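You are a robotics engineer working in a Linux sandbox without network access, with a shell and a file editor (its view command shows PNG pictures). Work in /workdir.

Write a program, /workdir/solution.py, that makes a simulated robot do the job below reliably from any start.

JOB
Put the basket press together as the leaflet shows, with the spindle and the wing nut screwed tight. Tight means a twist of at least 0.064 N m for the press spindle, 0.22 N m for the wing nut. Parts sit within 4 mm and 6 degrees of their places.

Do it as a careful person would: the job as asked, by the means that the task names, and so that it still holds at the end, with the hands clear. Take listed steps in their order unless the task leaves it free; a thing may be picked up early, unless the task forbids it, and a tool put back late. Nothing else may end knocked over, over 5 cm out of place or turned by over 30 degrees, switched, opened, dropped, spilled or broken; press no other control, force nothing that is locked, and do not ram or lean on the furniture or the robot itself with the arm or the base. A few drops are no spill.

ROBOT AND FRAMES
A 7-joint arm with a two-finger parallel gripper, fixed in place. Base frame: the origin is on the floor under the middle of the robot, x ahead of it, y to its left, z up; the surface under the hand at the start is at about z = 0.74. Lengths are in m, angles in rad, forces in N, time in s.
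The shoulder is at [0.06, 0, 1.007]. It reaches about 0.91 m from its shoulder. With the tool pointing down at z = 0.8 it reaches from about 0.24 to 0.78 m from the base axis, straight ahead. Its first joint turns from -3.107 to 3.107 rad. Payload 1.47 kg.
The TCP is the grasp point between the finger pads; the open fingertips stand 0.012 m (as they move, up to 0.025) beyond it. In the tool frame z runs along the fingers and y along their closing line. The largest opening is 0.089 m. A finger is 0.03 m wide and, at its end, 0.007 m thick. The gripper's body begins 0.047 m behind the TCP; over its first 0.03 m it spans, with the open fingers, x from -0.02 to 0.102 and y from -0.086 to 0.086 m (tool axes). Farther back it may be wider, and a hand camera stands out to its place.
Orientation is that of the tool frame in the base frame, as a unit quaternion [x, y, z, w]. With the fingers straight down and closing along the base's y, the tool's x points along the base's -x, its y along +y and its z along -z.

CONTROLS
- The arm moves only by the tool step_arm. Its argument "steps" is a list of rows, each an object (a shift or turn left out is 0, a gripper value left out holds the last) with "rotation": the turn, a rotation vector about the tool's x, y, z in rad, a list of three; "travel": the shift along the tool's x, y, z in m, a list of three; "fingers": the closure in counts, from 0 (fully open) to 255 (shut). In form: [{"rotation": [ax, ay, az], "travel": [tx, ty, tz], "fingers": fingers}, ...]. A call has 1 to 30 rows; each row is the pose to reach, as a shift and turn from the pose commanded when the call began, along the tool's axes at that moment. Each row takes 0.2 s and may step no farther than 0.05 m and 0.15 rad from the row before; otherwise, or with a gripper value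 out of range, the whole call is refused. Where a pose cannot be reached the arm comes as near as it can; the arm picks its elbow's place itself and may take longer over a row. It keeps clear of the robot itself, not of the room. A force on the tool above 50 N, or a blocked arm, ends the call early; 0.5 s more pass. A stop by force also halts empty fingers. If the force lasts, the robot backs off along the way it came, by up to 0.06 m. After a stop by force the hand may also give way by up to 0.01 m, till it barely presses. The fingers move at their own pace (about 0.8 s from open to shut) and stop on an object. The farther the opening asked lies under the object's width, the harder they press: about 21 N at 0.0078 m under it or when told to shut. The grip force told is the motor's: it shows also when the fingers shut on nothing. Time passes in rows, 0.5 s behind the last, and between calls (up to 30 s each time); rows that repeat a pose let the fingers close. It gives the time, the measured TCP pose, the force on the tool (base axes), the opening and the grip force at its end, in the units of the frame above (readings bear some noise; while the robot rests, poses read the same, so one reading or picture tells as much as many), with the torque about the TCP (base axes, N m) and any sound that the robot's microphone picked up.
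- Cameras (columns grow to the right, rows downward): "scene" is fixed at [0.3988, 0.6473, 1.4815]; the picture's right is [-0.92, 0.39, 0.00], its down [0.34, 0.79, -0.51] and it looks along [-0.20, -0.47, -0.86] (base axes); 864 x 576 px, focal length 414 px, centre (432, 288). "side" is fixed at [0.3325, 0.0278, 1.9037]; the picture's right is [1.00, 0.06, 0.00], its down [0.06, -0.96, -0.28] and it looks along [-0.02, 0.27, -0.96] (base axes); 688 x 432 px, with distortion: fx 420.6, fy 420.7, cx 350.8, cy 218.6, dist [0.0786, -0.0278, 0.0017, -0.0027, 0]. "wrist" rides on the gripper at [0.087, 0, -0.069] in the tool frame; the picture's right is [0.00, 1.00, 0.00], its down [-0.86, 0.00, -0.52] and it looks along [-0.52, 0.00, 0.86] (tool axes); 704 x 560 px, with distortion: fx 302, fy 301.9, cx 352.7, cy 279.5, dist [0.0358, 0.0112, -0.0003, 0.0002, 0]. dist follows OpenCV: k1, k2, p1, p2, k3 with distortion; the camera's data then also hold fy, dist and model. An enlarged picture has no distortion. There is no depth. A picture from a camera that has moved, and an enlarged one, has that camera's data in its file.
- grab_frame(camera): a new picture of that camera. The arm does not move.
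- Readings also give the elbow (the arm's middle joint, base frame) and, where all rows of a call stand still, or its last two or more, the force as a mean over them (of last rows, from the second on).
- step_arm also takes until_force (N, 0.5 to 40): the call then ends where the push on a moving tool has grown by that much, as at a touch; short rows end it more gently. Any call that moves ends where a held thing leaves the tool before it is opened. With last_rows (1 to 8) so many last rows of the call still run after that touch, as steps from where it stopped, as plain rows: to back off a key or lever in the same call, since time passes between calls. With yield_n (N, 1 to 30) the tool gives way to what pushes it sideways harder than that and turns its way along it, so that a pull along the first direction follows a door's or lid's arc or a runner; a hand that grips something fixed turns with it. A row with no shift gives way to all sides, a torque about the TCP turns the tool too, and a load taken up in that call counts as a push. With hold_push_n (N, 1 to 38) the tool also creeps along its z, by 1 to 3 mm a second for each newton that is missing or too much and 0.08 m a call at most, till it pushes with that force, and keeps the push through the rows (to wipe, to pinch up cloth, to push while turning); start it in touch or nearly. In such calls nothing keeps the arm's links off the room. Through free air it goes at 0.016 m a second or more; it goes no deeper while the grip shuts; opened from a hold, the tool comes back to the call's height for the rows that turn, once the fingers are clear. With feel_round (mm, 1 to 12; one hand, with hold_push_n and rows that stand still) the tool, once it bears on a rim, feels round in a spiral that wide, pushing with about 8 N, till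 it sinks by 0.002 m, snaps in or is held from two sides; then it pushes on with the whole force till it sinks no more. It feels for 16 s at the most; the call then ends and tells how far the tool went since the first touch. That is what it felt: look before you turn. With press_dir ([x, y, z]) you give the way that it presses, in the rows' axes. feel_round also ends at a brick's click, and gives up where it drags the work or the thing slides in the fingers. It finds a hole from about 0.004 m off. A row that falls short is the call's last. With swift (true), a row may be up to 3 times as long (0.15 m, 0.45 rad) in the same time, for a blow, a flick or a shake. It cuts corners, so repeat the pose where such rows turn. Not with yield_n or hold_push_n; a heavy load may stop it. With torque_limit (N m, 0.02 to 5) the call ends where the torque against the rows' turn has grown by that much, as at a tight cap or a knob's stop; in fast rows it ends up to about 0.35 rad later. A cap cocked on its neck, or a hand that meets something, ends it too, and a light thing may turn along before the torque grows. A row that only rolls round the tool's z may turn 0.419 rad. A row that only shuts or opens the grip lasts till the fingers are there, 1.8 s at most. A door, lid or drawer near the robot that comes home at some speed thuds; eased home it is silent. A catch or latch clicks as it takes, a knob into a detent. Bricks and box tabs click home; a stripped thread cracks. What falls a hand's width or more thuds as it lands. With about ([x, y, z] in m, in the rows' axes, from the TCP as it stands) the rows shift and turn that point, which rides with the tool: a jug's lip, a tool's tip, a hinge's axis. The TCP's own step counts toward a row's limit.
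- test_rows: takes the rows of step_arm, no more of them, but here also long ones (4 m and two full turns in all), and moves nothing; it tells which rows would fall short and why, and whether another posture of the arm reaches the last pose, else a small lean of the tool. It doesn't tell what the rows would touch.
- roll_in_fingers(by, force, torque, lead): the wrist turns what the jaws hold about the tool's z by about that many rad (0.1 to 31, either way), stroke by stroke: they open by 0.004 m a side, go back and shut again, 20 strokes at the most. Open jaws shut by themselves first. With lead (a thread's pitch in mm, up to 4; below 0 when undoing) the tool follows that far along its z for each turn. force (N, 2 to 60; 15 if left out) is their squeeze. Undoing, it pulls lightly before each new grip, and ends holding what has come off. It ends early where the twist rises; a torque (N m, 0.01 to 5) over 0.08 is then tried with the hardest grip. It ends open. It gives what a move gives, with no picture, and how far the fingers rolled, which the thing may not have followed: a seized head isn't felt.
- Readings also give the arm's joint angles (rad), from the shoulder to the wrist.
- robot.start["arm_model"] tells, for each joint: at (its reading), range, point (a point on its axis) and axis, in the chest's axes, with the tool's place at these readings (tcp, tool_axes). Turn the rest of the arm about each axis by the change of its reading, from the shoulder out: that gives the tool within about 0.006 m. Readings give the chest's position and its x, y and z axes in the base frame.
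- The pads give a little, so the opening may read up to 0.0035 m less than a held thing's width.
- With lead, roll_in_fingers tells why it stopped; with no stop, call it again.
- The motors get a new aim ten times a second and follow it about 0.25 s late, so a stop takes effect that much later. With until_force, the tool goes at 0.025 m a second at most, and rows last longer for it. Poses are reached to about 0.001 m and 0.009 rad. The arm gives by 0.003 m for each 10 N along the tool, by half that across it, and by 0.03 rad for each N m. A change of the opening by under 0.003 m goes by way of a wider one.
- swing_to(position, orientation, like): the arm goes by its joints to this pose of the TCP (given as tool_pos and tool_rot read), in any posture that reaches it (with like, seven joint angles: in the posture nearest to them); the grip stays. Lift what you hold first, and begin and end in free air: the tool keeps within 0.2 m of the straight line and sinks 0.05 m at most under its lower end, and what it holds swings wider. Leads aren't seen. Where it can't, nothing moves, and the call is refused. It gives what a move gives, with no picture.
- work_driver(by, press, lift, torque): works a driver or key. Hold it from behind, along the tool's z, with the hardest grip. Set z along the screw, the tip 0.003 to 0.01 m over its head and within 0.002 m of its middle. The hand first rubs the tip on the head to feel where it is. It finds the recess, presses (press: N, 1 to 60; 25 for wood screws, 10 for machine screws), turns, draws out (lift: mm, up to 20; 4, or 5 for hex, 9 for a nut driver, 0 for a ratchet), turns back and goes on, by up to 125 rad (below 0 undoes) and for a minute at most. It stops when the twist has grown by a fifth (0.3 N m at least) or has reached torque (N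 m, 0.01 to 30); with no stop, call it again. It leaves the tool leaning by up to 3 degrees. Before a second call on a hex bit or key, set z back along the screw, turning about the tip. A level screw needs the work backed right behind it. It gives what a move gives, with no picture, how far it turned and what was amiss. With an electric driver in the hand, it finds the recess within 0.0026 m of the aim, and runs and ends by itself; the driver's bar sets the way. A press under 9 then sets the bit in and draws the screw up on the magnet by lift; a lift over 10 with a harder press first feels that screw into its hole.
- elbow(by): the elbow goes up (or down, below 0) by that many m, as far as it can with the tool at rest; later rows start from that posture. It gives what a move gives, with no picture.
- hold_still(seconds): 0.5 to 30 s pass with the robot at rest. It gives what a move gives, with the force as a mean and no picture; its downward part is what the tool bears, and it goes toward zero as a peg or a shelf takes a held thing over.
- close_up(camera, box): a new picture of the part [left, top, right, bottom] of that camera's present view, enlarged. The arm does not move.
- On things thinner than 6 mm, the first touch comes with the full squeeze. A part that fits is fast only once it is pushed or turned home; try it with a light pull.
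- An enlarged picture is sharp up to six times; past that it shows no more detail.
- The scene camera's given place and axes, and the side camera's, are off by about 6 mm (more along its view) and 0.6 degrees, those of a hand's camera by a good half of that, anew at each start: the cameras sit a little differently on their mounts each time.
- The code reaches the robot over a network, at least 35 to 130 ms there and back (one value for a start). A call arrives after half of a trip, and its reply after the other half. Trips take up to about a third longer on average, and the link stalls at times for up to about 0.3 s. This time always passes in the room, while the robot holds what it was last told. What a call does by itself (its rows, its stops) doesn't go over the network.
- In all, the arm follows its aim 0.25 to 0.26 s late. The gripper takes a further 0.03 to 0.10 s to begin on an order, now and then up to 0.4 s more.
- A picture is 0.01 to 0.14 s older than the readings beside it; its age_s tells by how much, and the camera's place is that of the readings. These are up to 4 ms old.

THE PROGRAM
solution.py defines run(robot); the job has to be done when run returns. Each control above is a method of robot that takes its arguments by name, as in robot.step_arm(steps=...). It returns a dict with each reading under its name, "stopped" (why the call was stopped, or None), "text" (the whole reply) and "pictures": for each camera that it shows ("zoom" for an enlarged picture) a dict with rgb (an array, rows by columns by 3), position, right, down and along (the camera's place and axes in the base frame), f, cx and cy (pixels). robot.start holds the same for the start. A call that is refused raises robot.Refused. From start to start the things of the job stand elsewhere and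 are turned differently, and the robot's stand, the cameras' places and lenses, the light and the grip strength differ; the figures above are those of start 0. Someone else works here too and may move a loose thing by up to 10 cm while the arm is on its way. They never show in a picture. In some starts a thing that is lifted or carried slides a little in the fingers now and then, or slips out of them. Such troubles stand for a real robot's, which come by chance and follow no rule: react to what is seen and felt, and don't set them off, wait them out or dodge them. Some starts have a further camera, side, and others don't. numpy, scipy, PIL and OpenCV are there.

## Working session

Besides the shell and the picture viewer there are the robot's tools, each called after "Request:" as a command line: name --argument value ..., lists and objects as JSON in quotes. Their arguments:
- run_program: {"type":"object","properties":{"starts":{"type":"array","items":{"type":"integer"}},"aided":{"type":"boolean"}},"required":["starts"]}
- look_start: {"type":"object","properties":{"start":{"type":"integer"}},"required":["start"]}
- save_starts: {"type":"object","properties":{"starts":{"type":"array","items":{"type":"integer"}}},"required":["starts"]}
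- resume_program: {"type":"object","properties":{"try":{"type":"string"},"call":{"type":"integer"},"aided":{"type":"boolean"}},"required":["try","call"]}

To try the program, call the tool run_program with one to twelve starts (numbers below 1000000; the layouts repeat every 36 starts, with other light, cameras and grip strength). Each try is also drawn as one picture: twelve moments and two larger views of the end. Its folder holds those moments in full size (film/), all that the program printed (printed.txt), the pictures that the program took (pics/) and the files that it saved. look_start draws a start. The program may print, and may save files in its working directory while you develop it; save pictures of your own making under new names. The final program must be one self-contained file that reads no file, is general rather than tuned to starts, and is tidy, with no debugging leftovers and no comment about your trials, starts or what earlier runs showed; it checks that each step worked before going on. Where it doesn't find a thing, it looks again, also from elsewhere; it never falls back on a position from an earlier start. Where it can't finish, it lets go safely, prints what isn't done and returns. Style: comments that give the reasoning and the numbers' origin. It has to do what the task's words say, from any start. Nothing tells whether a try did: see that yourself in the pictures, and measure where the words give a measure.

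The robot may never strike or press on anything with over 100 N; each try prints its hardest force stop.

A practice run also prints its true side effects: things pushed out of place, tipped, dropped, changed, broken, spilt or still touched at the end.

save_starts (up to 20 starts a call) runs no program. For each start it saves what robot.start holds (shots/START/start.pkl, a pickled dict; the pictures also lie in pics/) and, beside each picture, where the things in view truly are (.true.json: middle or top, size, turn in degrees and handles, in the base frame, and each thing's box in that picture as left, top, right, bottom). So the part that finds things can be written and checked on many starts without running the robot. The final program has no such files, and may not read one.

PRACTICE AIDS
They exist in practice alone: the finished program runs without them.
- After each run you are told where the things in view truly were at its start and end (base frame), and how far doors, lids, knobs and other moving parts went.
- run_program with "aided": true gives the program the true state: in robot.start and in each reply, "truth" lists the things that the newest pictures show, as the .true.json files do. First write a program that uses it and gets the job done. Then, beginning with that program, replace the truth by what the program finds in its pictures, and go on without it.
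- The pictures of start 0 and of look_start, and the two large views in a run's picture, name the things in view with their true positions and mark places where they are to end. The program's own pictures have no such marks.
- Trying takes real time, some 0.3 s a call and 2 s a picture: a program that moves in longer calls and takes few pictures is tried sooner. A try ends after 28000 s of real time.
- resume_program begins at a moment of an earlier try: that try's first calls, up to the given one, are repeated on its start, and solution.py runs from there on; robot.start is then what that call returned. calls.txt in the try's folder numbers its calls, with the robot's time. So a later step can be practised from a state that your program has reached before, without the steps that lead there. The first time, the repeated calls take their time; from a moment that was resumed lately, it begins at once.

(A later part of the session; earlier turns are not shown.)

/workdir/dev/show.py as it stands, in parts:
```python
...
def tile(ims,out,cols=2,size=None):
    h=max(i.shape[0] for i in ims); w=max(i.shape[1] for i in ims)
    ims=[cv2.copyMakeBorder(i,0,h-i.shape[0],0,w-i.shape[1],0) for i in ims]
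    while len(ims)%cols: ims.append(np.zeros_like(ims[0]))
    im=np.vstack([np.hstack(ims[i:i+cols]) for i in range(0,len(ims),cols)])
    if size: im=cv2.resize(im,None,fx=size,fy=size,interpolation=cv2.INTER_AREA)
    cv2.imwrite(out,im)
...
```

View /workdir/dev/a.jpg

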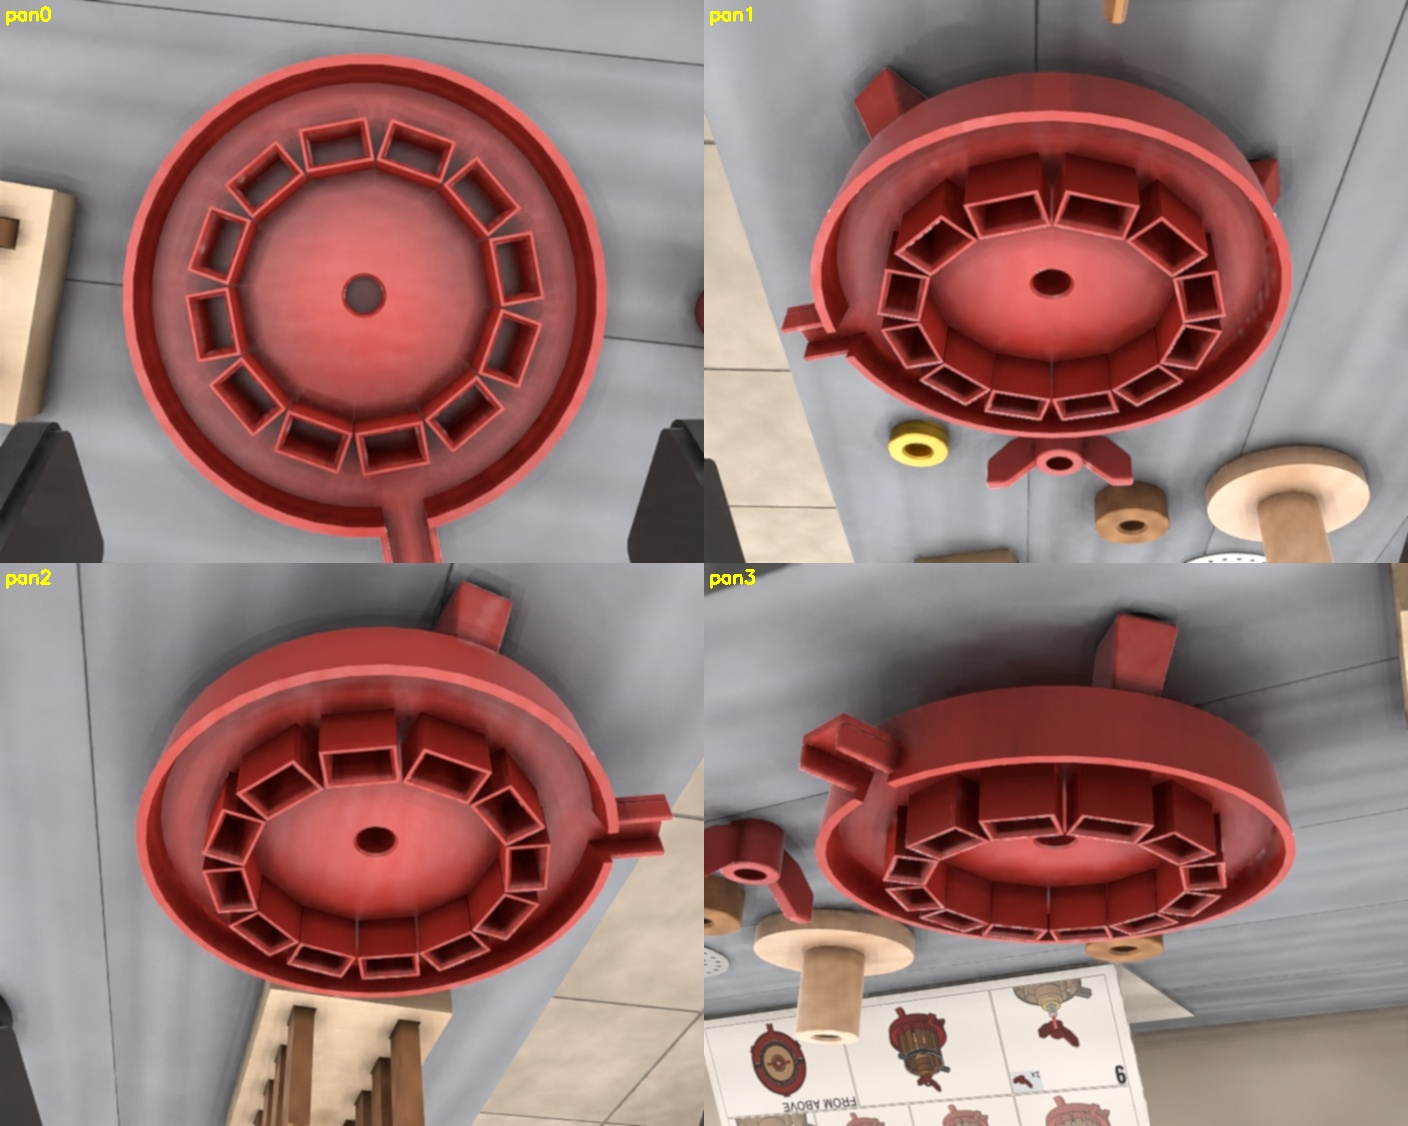

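View /workdir/dev/b.jpg

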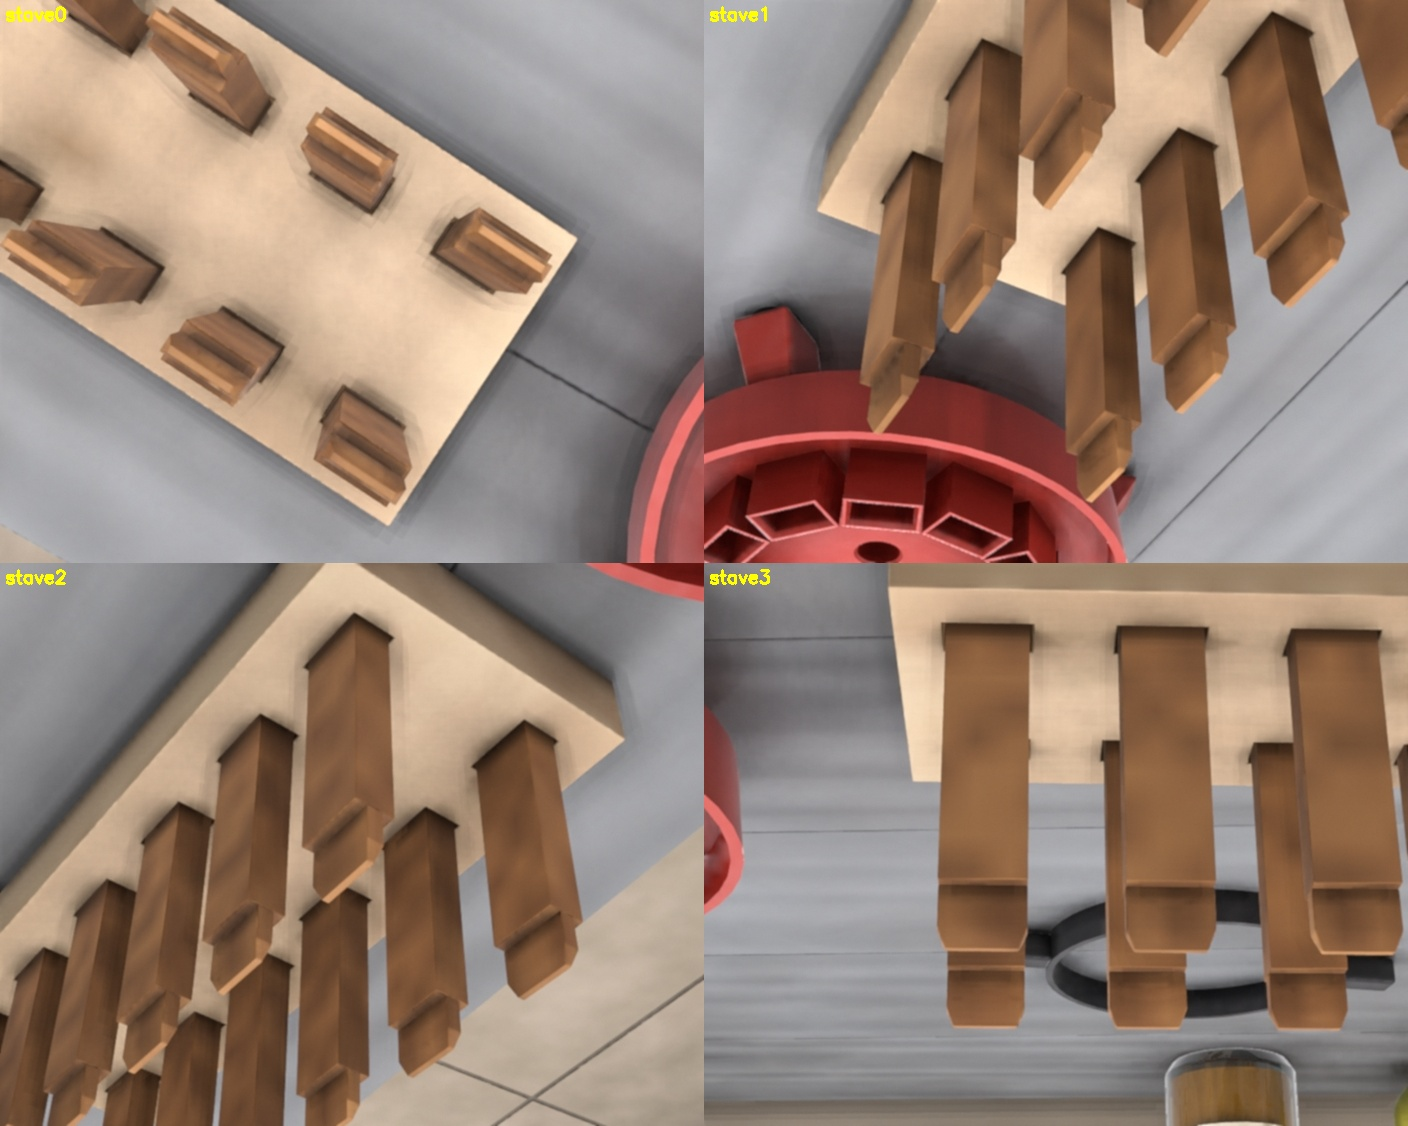

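View /workdir/dev/c.jpg

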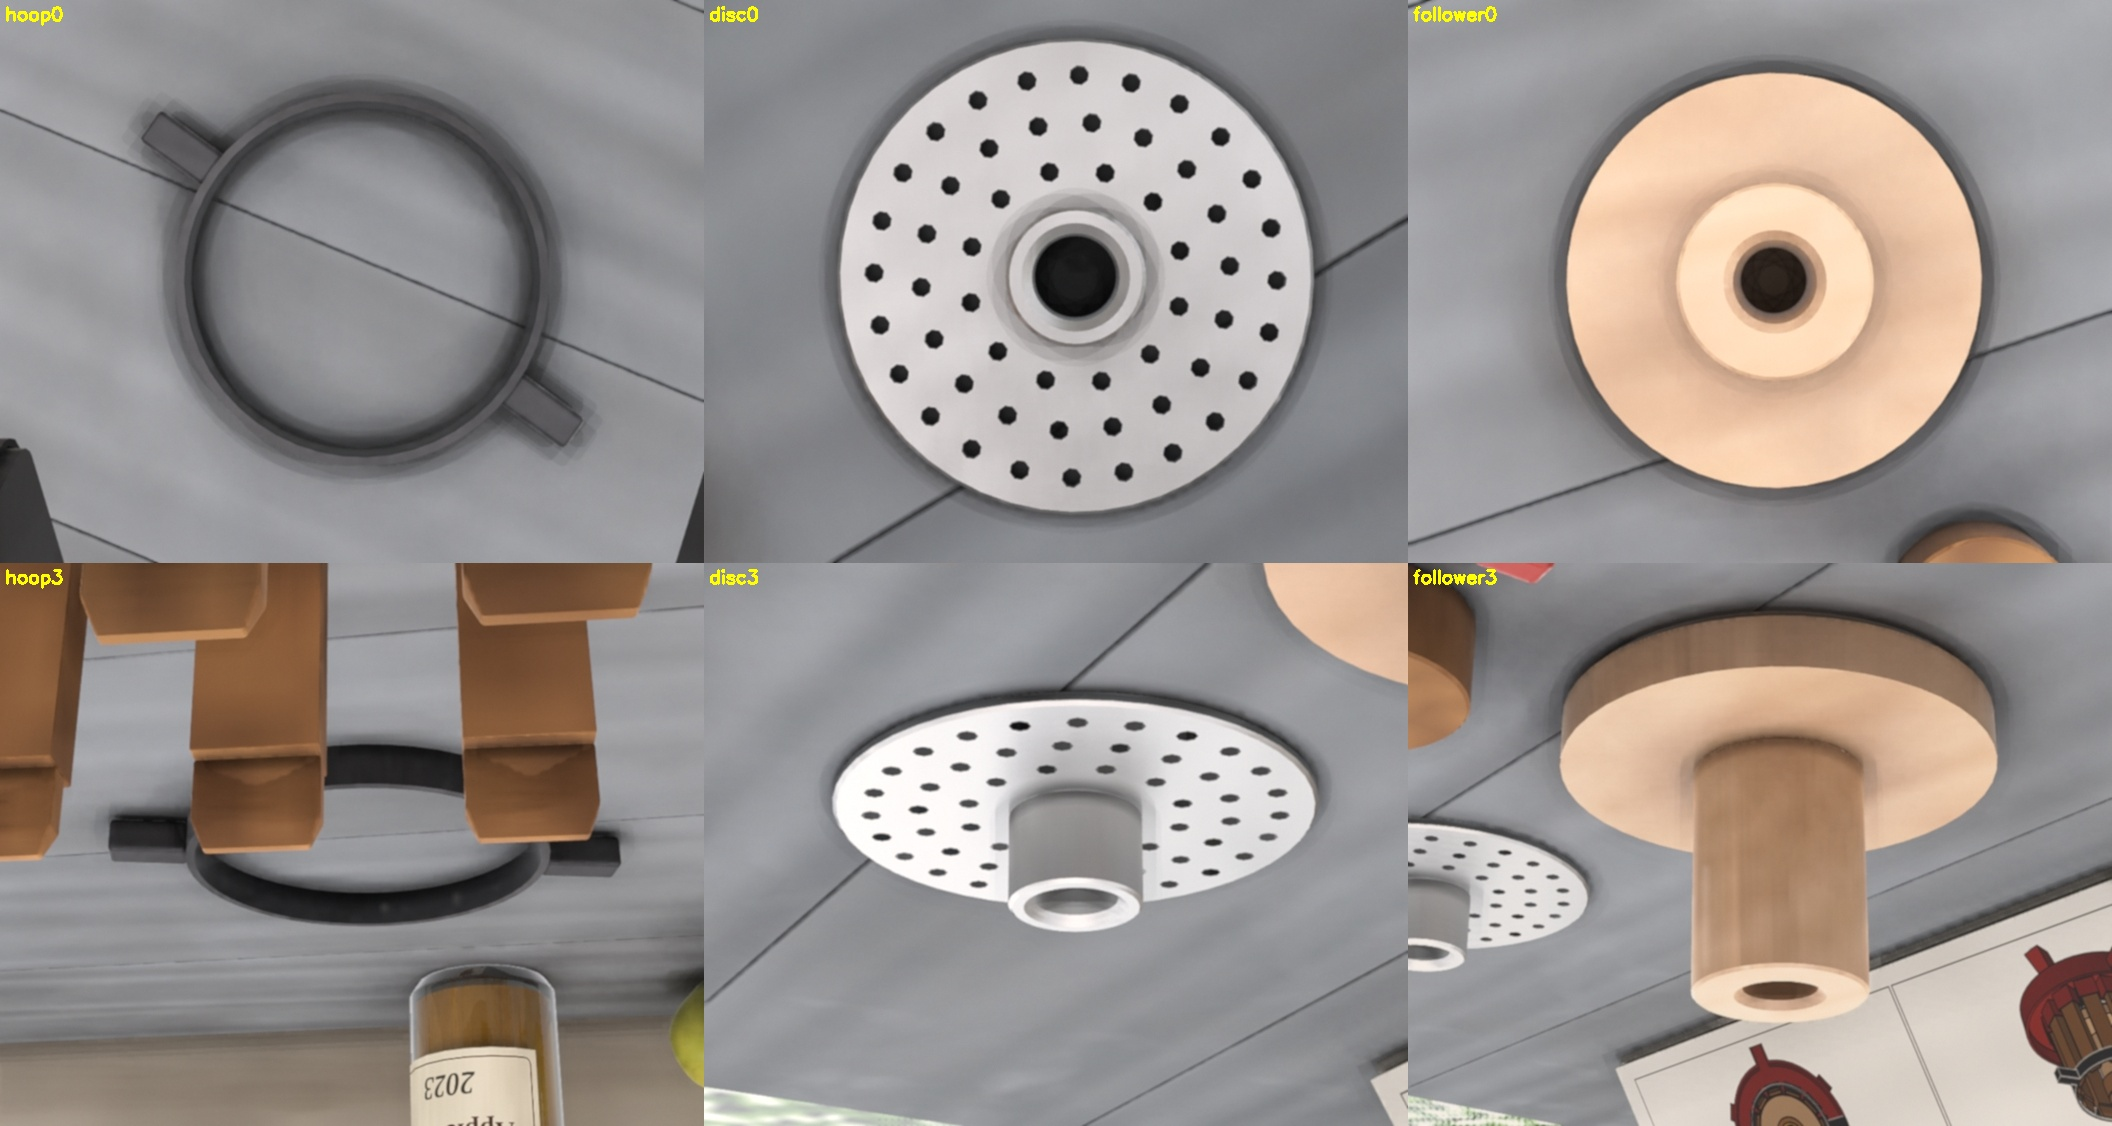

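View /workdir/dev/d.jpg

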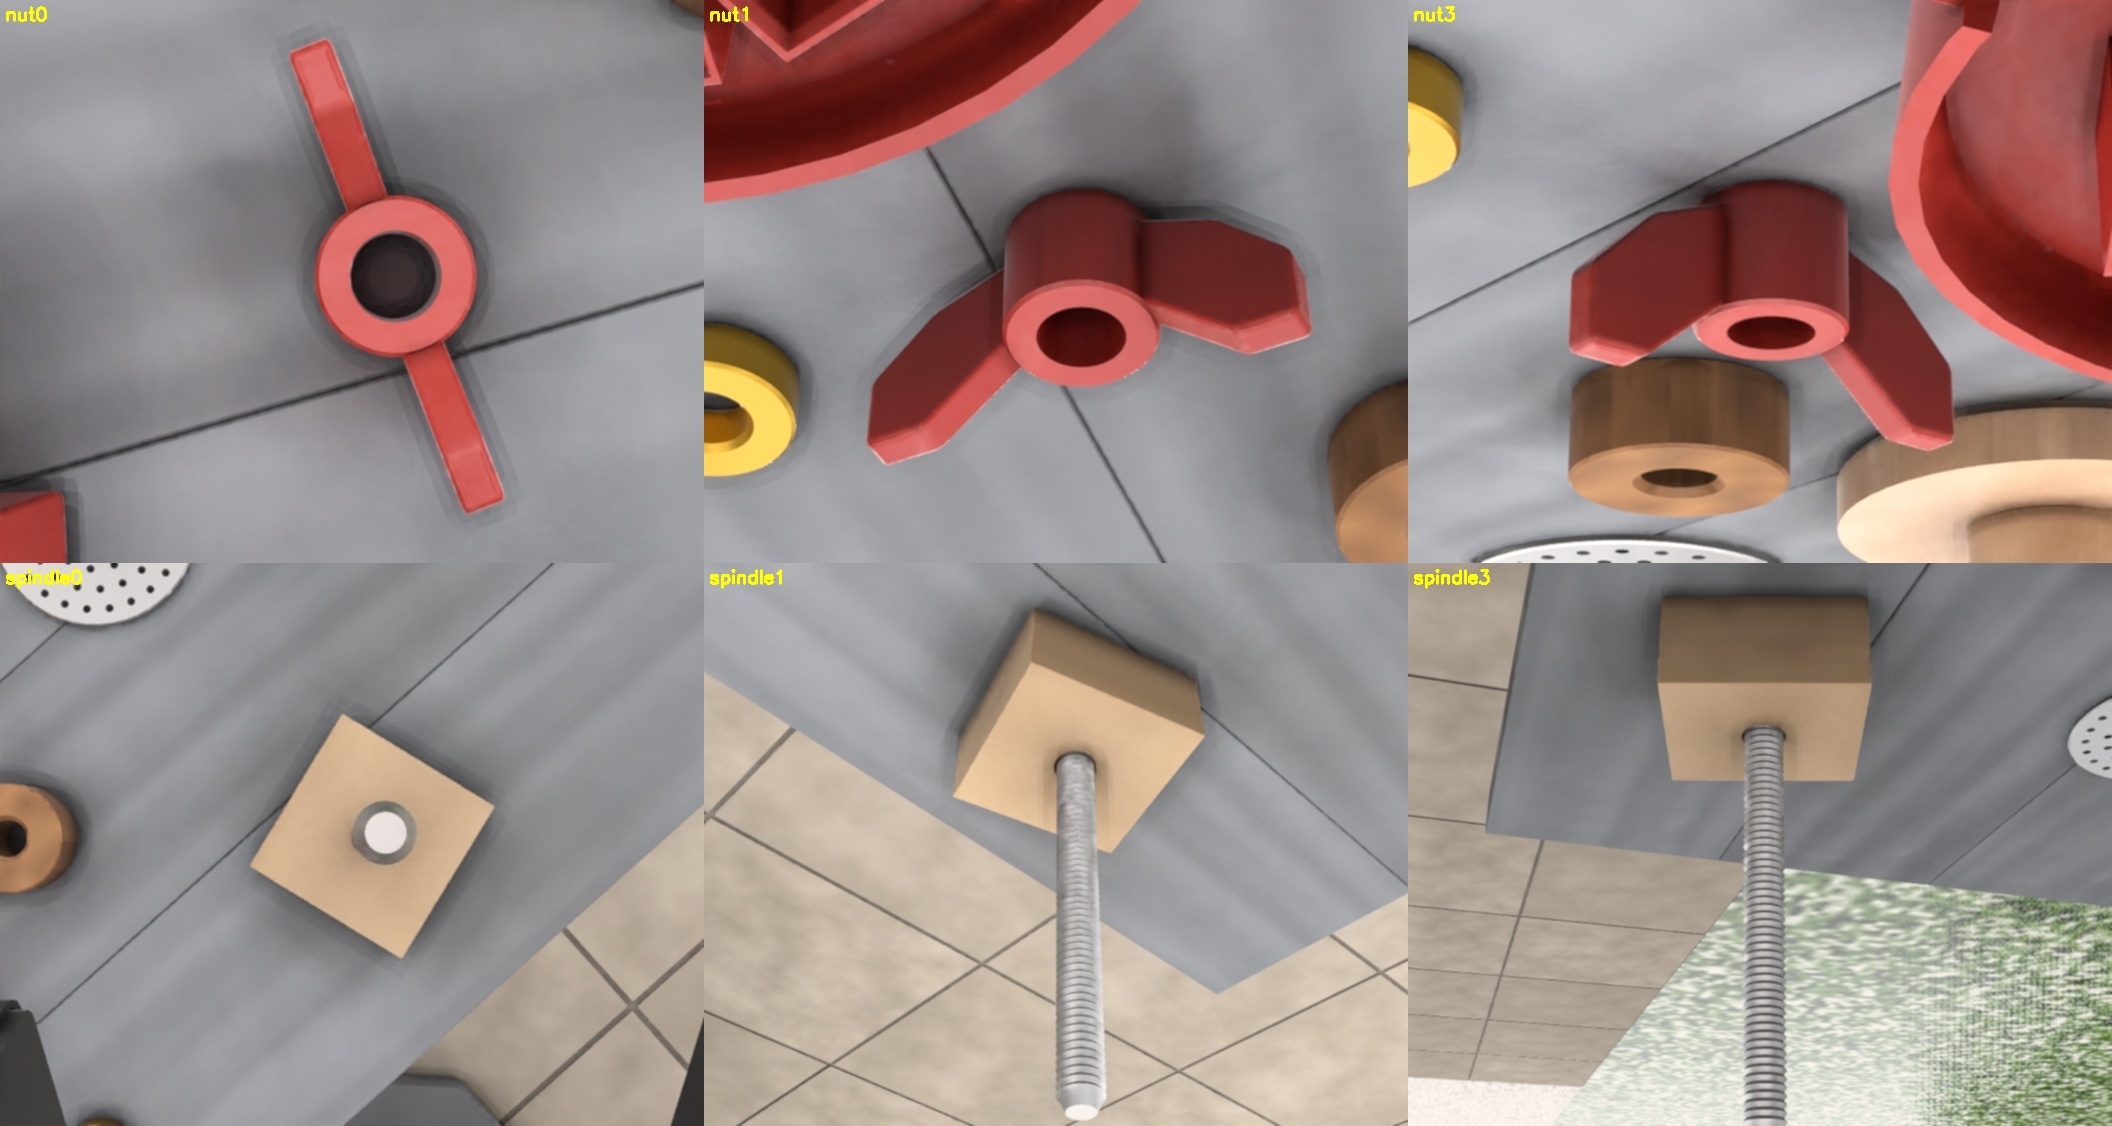

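View /workdir/dev/e.jpg

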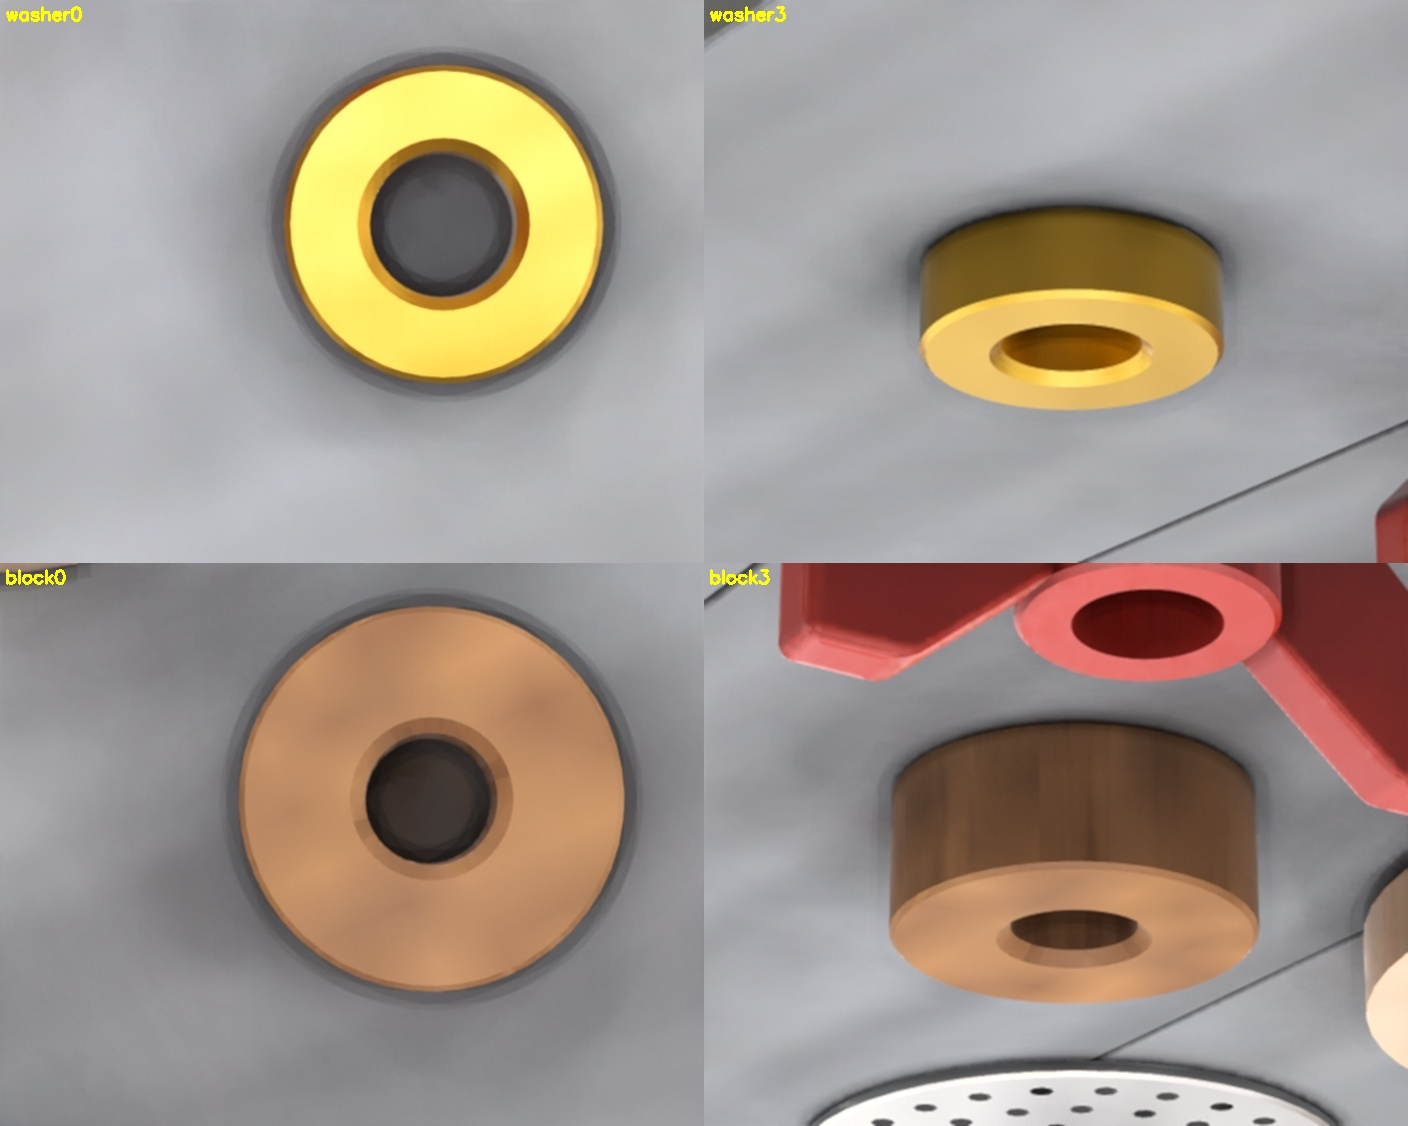

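```bash
cd /workdir; cat > dev/fit0.py <<'E'
import numpy as np, cv2, pickle
from scipy.spatial.transform import Rotation as Rot
from scipy.ndimage import map_coordinates
np.set_printoptions(precision=4,suppress=True,linewidth=160)
def Rz(a): return Rot.from_rotvec([0,0,a]).as_matrix()
class View:
    def __init__(s,pic):
        s.rgb=pic['rgb']; U,_,Vt=np.linalg.svd(np.array([pic['right'],pic['down'],pic['along']]).T); s.R0=U@Vt; s.c0=np.array(pic['position'])
        s.f,s.cx,s.cy=pic['f'],pic['cx']-.5,pic['cy']-.5
        s.im=cv2.GaussianBlur(s.rgb.astype('f4'),(0,0),0.8); s.setcal(np.zeros(6))
    def setcal(s,k): s.c=s.c0+s.R0@k[:3]; s.R=s.R0@Rot.from_rotvec(k[3:6]).as_matrix(); s.fs=1+(k[6] if len(k)>6 else 0)
    def proj(s,P):
        d=(np.asarray(P)-s.c)@s.R; return d[...,:2]/d[...,2:]*s.f*s.fs+[s.cx,s.cy]
    def ray(s,uv):
        uv=np.asarray(uv,float); d=np.concatenate([(uv-[s.cx,s.cy])/s.f/s.fs,np.ones(uv.shape[:-1]+(1,))],-1)@s.R.T; return d/np.linalg.norm(d,axis=-1,keepdims=True)
    def onz(s,uv,z):
        d=s.ray(uv); return s.c+d*((z-s.c[2])/d[...,2:])
    def onplane(s,uv,p,n):
        d=s.ray(uv); return s.c+d*(((p-s.c)@n)/(d@n))[...,None]
def load(d,n): return View(pickle.load(open(f'/workdir/runs/{d}/{n}.pkl','rb'))['pic'])
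def tri(vs,uvs):
    A=np.zeros((3,3));b=np.zeros(3)
    for v,uv in zip(vs,uvs):
        d=v.ray(uv); M=np.eye(3)-np.outer(d,d); A+=M; b+=M@v.c
    return np.linalg.solve(A,b)
def circle(r,z,n=60):
    a=np.arange(n)*2*np.pi/n; return np.c_[r*np.cos(a),r*np.sin(a),np.full(n,z)],np.c_[-np.sin(a),np.cos(a),0*a]
def seg(a,b,n=5):
    a,b=np.array(a,float),np.array(b,float); t=(np.arange(n)+1)/(n+1); return a+t[:,None]*(b-a),np.tile((b-a)/np.linalg.norm(b-a),(n,1))
def cat(L): return np.vstack([l[0] for l in L]),np.vstack([l[1] for l in L])
def rect(cx,cy,a,b,z,n=4):
    c=[(cx-a,cy-b,z),(cx+a,cy-b,z),(cx+a,cy+b,z),(cx-a,cy+b,z)]; return cat([seg(c[i],c[(i+1)%4],n) for i in range(4)])
def measure(v,P,T,w):
    uv=v.proj(P); t=v.proj(P+1e-4*T)-uv; t/=np.linalg.norm(t,axis=1)[:,None]+1e-12; n=np.c_[-t[:,1],t[:,0]]
    s=np.arange(-w-1,w+1.01,.5); X=uv[:,None]+s[None,:,None]*n[:,None]
    prof=sum(cv2.remap(v.im,(X[...,0]+k*t[:,None,0]).astype('f4'),(X[...,1]+k*t[:,None,1]).astype('f4'),1) for k in(-1.5,0,1.5))/3
    g=np.linalg.norm(prof[:,2:]-prof[:,:-2],axis=2); s=s[1:-1]
    pk=(g[:,1:-1]>=g[:,2:])&(g[:,1:-1]>=g[:,:-2]); sc=g[:,1:-1]*pk*np.exp(-.5*(s[1:-1]/w)**2); i=sc.argmax(1)+1; r=np.arange(len(P))
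    a,b,c=g[r,i-1],g[r,i],g[r,i+1]; off=s[i]+.5*np.clip(.5*(a-c)/(a-2*b+c-1e-9),-1,1)
    h,wd=v.im.shape[:2]; ok=(sc.max(1)>3)&(uv>2).all(1)&(uv[:,0]<wd-3)&(uv[:,1]<h-3)
    return uv+off[:,None]*n,n,ok
def fit(views,model,x,free,ws=(8,5,3,2,2,1.5),cal=None,verbose=True):
    """model(x,view)->P,T,vis in world; x dict"""
    x=dict(x)
    def setc(x):
        k=np.array([x.get('k%d'%i,0) for i in range(7)])
        for v in views: v.setcal(k)
    for w in ws:
      for rep in range(2):
        setc(x); M=[]
        for v in views:
            P,T,vis=model(x,v); q,n,ok=measure(v,P,T,w); M.append((q,n,ok&vis))
        def res(x):
            setc(x); return np.concatenate([((v.proj(model(x,v)[0])-q)*n).sum(1)[ok] for v,(q,n,ok) in zip(views,M)])
        r0=res(x); J=np.array([(res({**x,k:x.get(k,0)+1e-6})-r0)/1e-6 for k in free]).T
        d=np.zeros(len(free))
        for _ in range(6):
            r=r0+J@d; W=1/(1+(r/(w*.3))**2); H=J.T@(J*W[:,None])+np.eye(len(free))*1e3; d=-np.linalg.solve(H,J.T@(W*r0))
        for k,dd in zip(free,d): x[k]=x.get(k,0)+dd
    r=res(x)
    if verbose:
        sd=np.sqrt(np.diag(np.linalg.inv(H)))*1.48*np.median(abs(r))
        print('n',len(r),'med',np.median(abs(r)),[round(float(np.median(abs(a))),2) for a in np.split(r,np.cumsum([m[2].sum() for m in M])[:-1])]); print({k:(round(x[k]*1000,2),round(float(e)*1000,2)) for k,e in zip(free,sd)})
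    return x
def draw(views,model,x,out,scale=1.5,cols=2):
    from show import tile
    ims=[]
    for v in views:
        im=cv2.resize(v.rgb[:,:,::-1],None,fx=scale,fy=scale,interpolation=cv2.INTER_CUBIC); P,T,vis=model(x,v)
        for u,o in zip((v.proj(P)+.5)*scale-.5,vis):
            if o: cv2.circle(im,tuple((u*16).round().astype(int)),16,(0,255,0),-1,16,4)
        ims.append(im)
    tile(ims,out,cols)
E
cat > dev/m_pan.py <<'E'
from fit0 import *
V=[load('005_start23',f'pan{i}') for i in range(4)]
print('hole',tri(V[:3],[(364,294),(1053-704,283),(375,841-563)]))
v=V[0]
for z in(.801,.807):
  print(z,v.onz([(364,294),(124,294),(607,294),(133,294),(301,132),(368,118),(375,159),(308,173),(305,135),(365,122),(370,156),(311,168),(411,560)],z))
def model(x,v):
    L=[]
    for k in range(12):
        R=Rz(k*np.pi/6)
        for P,T in (rect(x['rs'],0,x['b'],x['a'],x['zs']),rect(x['rs'],0,x['b']+x['t'],x['a']+x['t'],x['zs'])): L.append((P@R.T,T@R.T))
    L+=[circle(x['ro'],x['zr'],120),circle(x['ri'],x['zr'],120),circle(x['rh'],x['zf'],24)]
    P,T=cat(L); R=Rz(x['yaw']); return P@R.T+[x['x'],x['y'],0],T@R.T,np.ones(len(P),bool)
h=tri(V[:3],[(364,294),(1053-704,283),(375,841-563)])
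x=dict(x=h[0],y=h[1],yaw=np.radians(-163),rs=.0627,a=.0122,b=.007,t=.0015,zs=.805,zr=.807,ro=.1,ri=.096,rh=.008,zf=h[2])
K=['k%d'%i for i in range(6)]
x=fit(V,model,x,['x','y','yaw','zs','zr']+K,ws=(14,10,8,5))
x=fit(V,model,x,list(x),ws=(5,3,2,2,1.5,1.5))
draw(V,model,x,'/workdir/dev/a.jpg')
E
cd dev; python3 m_pan.py
```

```text
hole [0.4994 0.0453 0.7851]
0.801 [[ 0.4996  0.0445  0.801 ]
 [ 0.4883  0.1442  0.801 ]
 [ 0.511  -0.0565  0.801 ]
 [ 0.4887  0.1405  0.801 ]
 [ 0.5639  0.0783  0.801 ]
 [ 0.5728  0.0511  0.801 ]
 [ 0.5561  0.0463  0.801 ]
 [ 0.5472  0.0734  0.801 ]
 [ 0.5628  0.0765  0.801 ]
 [ 0.571   0.0522  0.801 ]
 [ 0.5572  0.0485  0.801 ]
 [ 0.5494  0.0724  0.801 ]
 [ 0.391   0.0124  0.801 ]]
0.807 [[ 0.4997  0.0446  0.807 ]
 [ 0.4887  0.1422  0.807 ]
 [ 0.5109 -0.0542  0.807 ]
 [ 0.4891  0.1386  0.807 ]
 [ 0.5626  0.0777  0.807 ]
 [ 0.5714  0.0511  0.807 ]
 [ 0.5551  0.0464  0.807 ]
 [ 0.5463  0.0729  0.807 ]
 [ 0.5616  0.0759  0.807 ]
 [ 0.5696  0.0521  0.807 ]
 [ 0.5561  0.0485  0.807 ]
 [ 0.5485  0.0719  0.807 ]
 [ 0.3934  0.0132  0.807 ]]
n 2575 med 0.7431093099420566 [0.68, 0.79, 0.73, 0.8]
{'x': (np.float64(498.85), 0.02), 'y': (np.float64(47.02), 0.02), 'yaw': (np.float64(-2857.11), 0.75), 'zs': (np.float64(808.14), 0.06), 'zr': (np.float64(799.36), 0.06), 'k0': (np.float64(0.88), 0.18), 'k1': (np.float64(-1.62), 0.1), 'k2': (np.float64(4.45), 0.07), 'k3': (np.float64(-4.61), 0.31), 'k4': (np.float64(-11.65), 0.5), 'k5': (np.float64(10.05), 0.56)}
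n 2541 med 0.2935968159918072 [0.33, 0.25, 0.23, 0.37]
{'x': (np.float64(498.9), 0.01), 'y': (np.float64(47.01), 0.01), 'yaw': (np.float64(-2858.23), 0.31), 'rs': (np.float64(61.88), 0.05), 'a': (np.float64(14.06), 0.02), 'b': (np.float64(7.37), 0.01), 't': (np.float64(0.0), 0.01), 'zs': (np.float64(807.24), 0.03), 'zr': (np.float64(799.07), 0.03), 'ro': (np.float64(99.73), 0.07), 'ri': (np.float64(95.51), 0.07), 'rh': (np.float64(8.33), 0.03), 'zf': (np.float64(783.89), 0.05), 'k0': (np.float64(0.69), 0.07), 'k1': (np.float64(-0.88), 0.05), 'k2': (np.float64(5.88), 0.25), 'k3': (np.float64(-1.82), 0.16), 'k4': (np.float64(-11.25), 0.2), 'k5': (np.float64(9.85), 0.23)}
```

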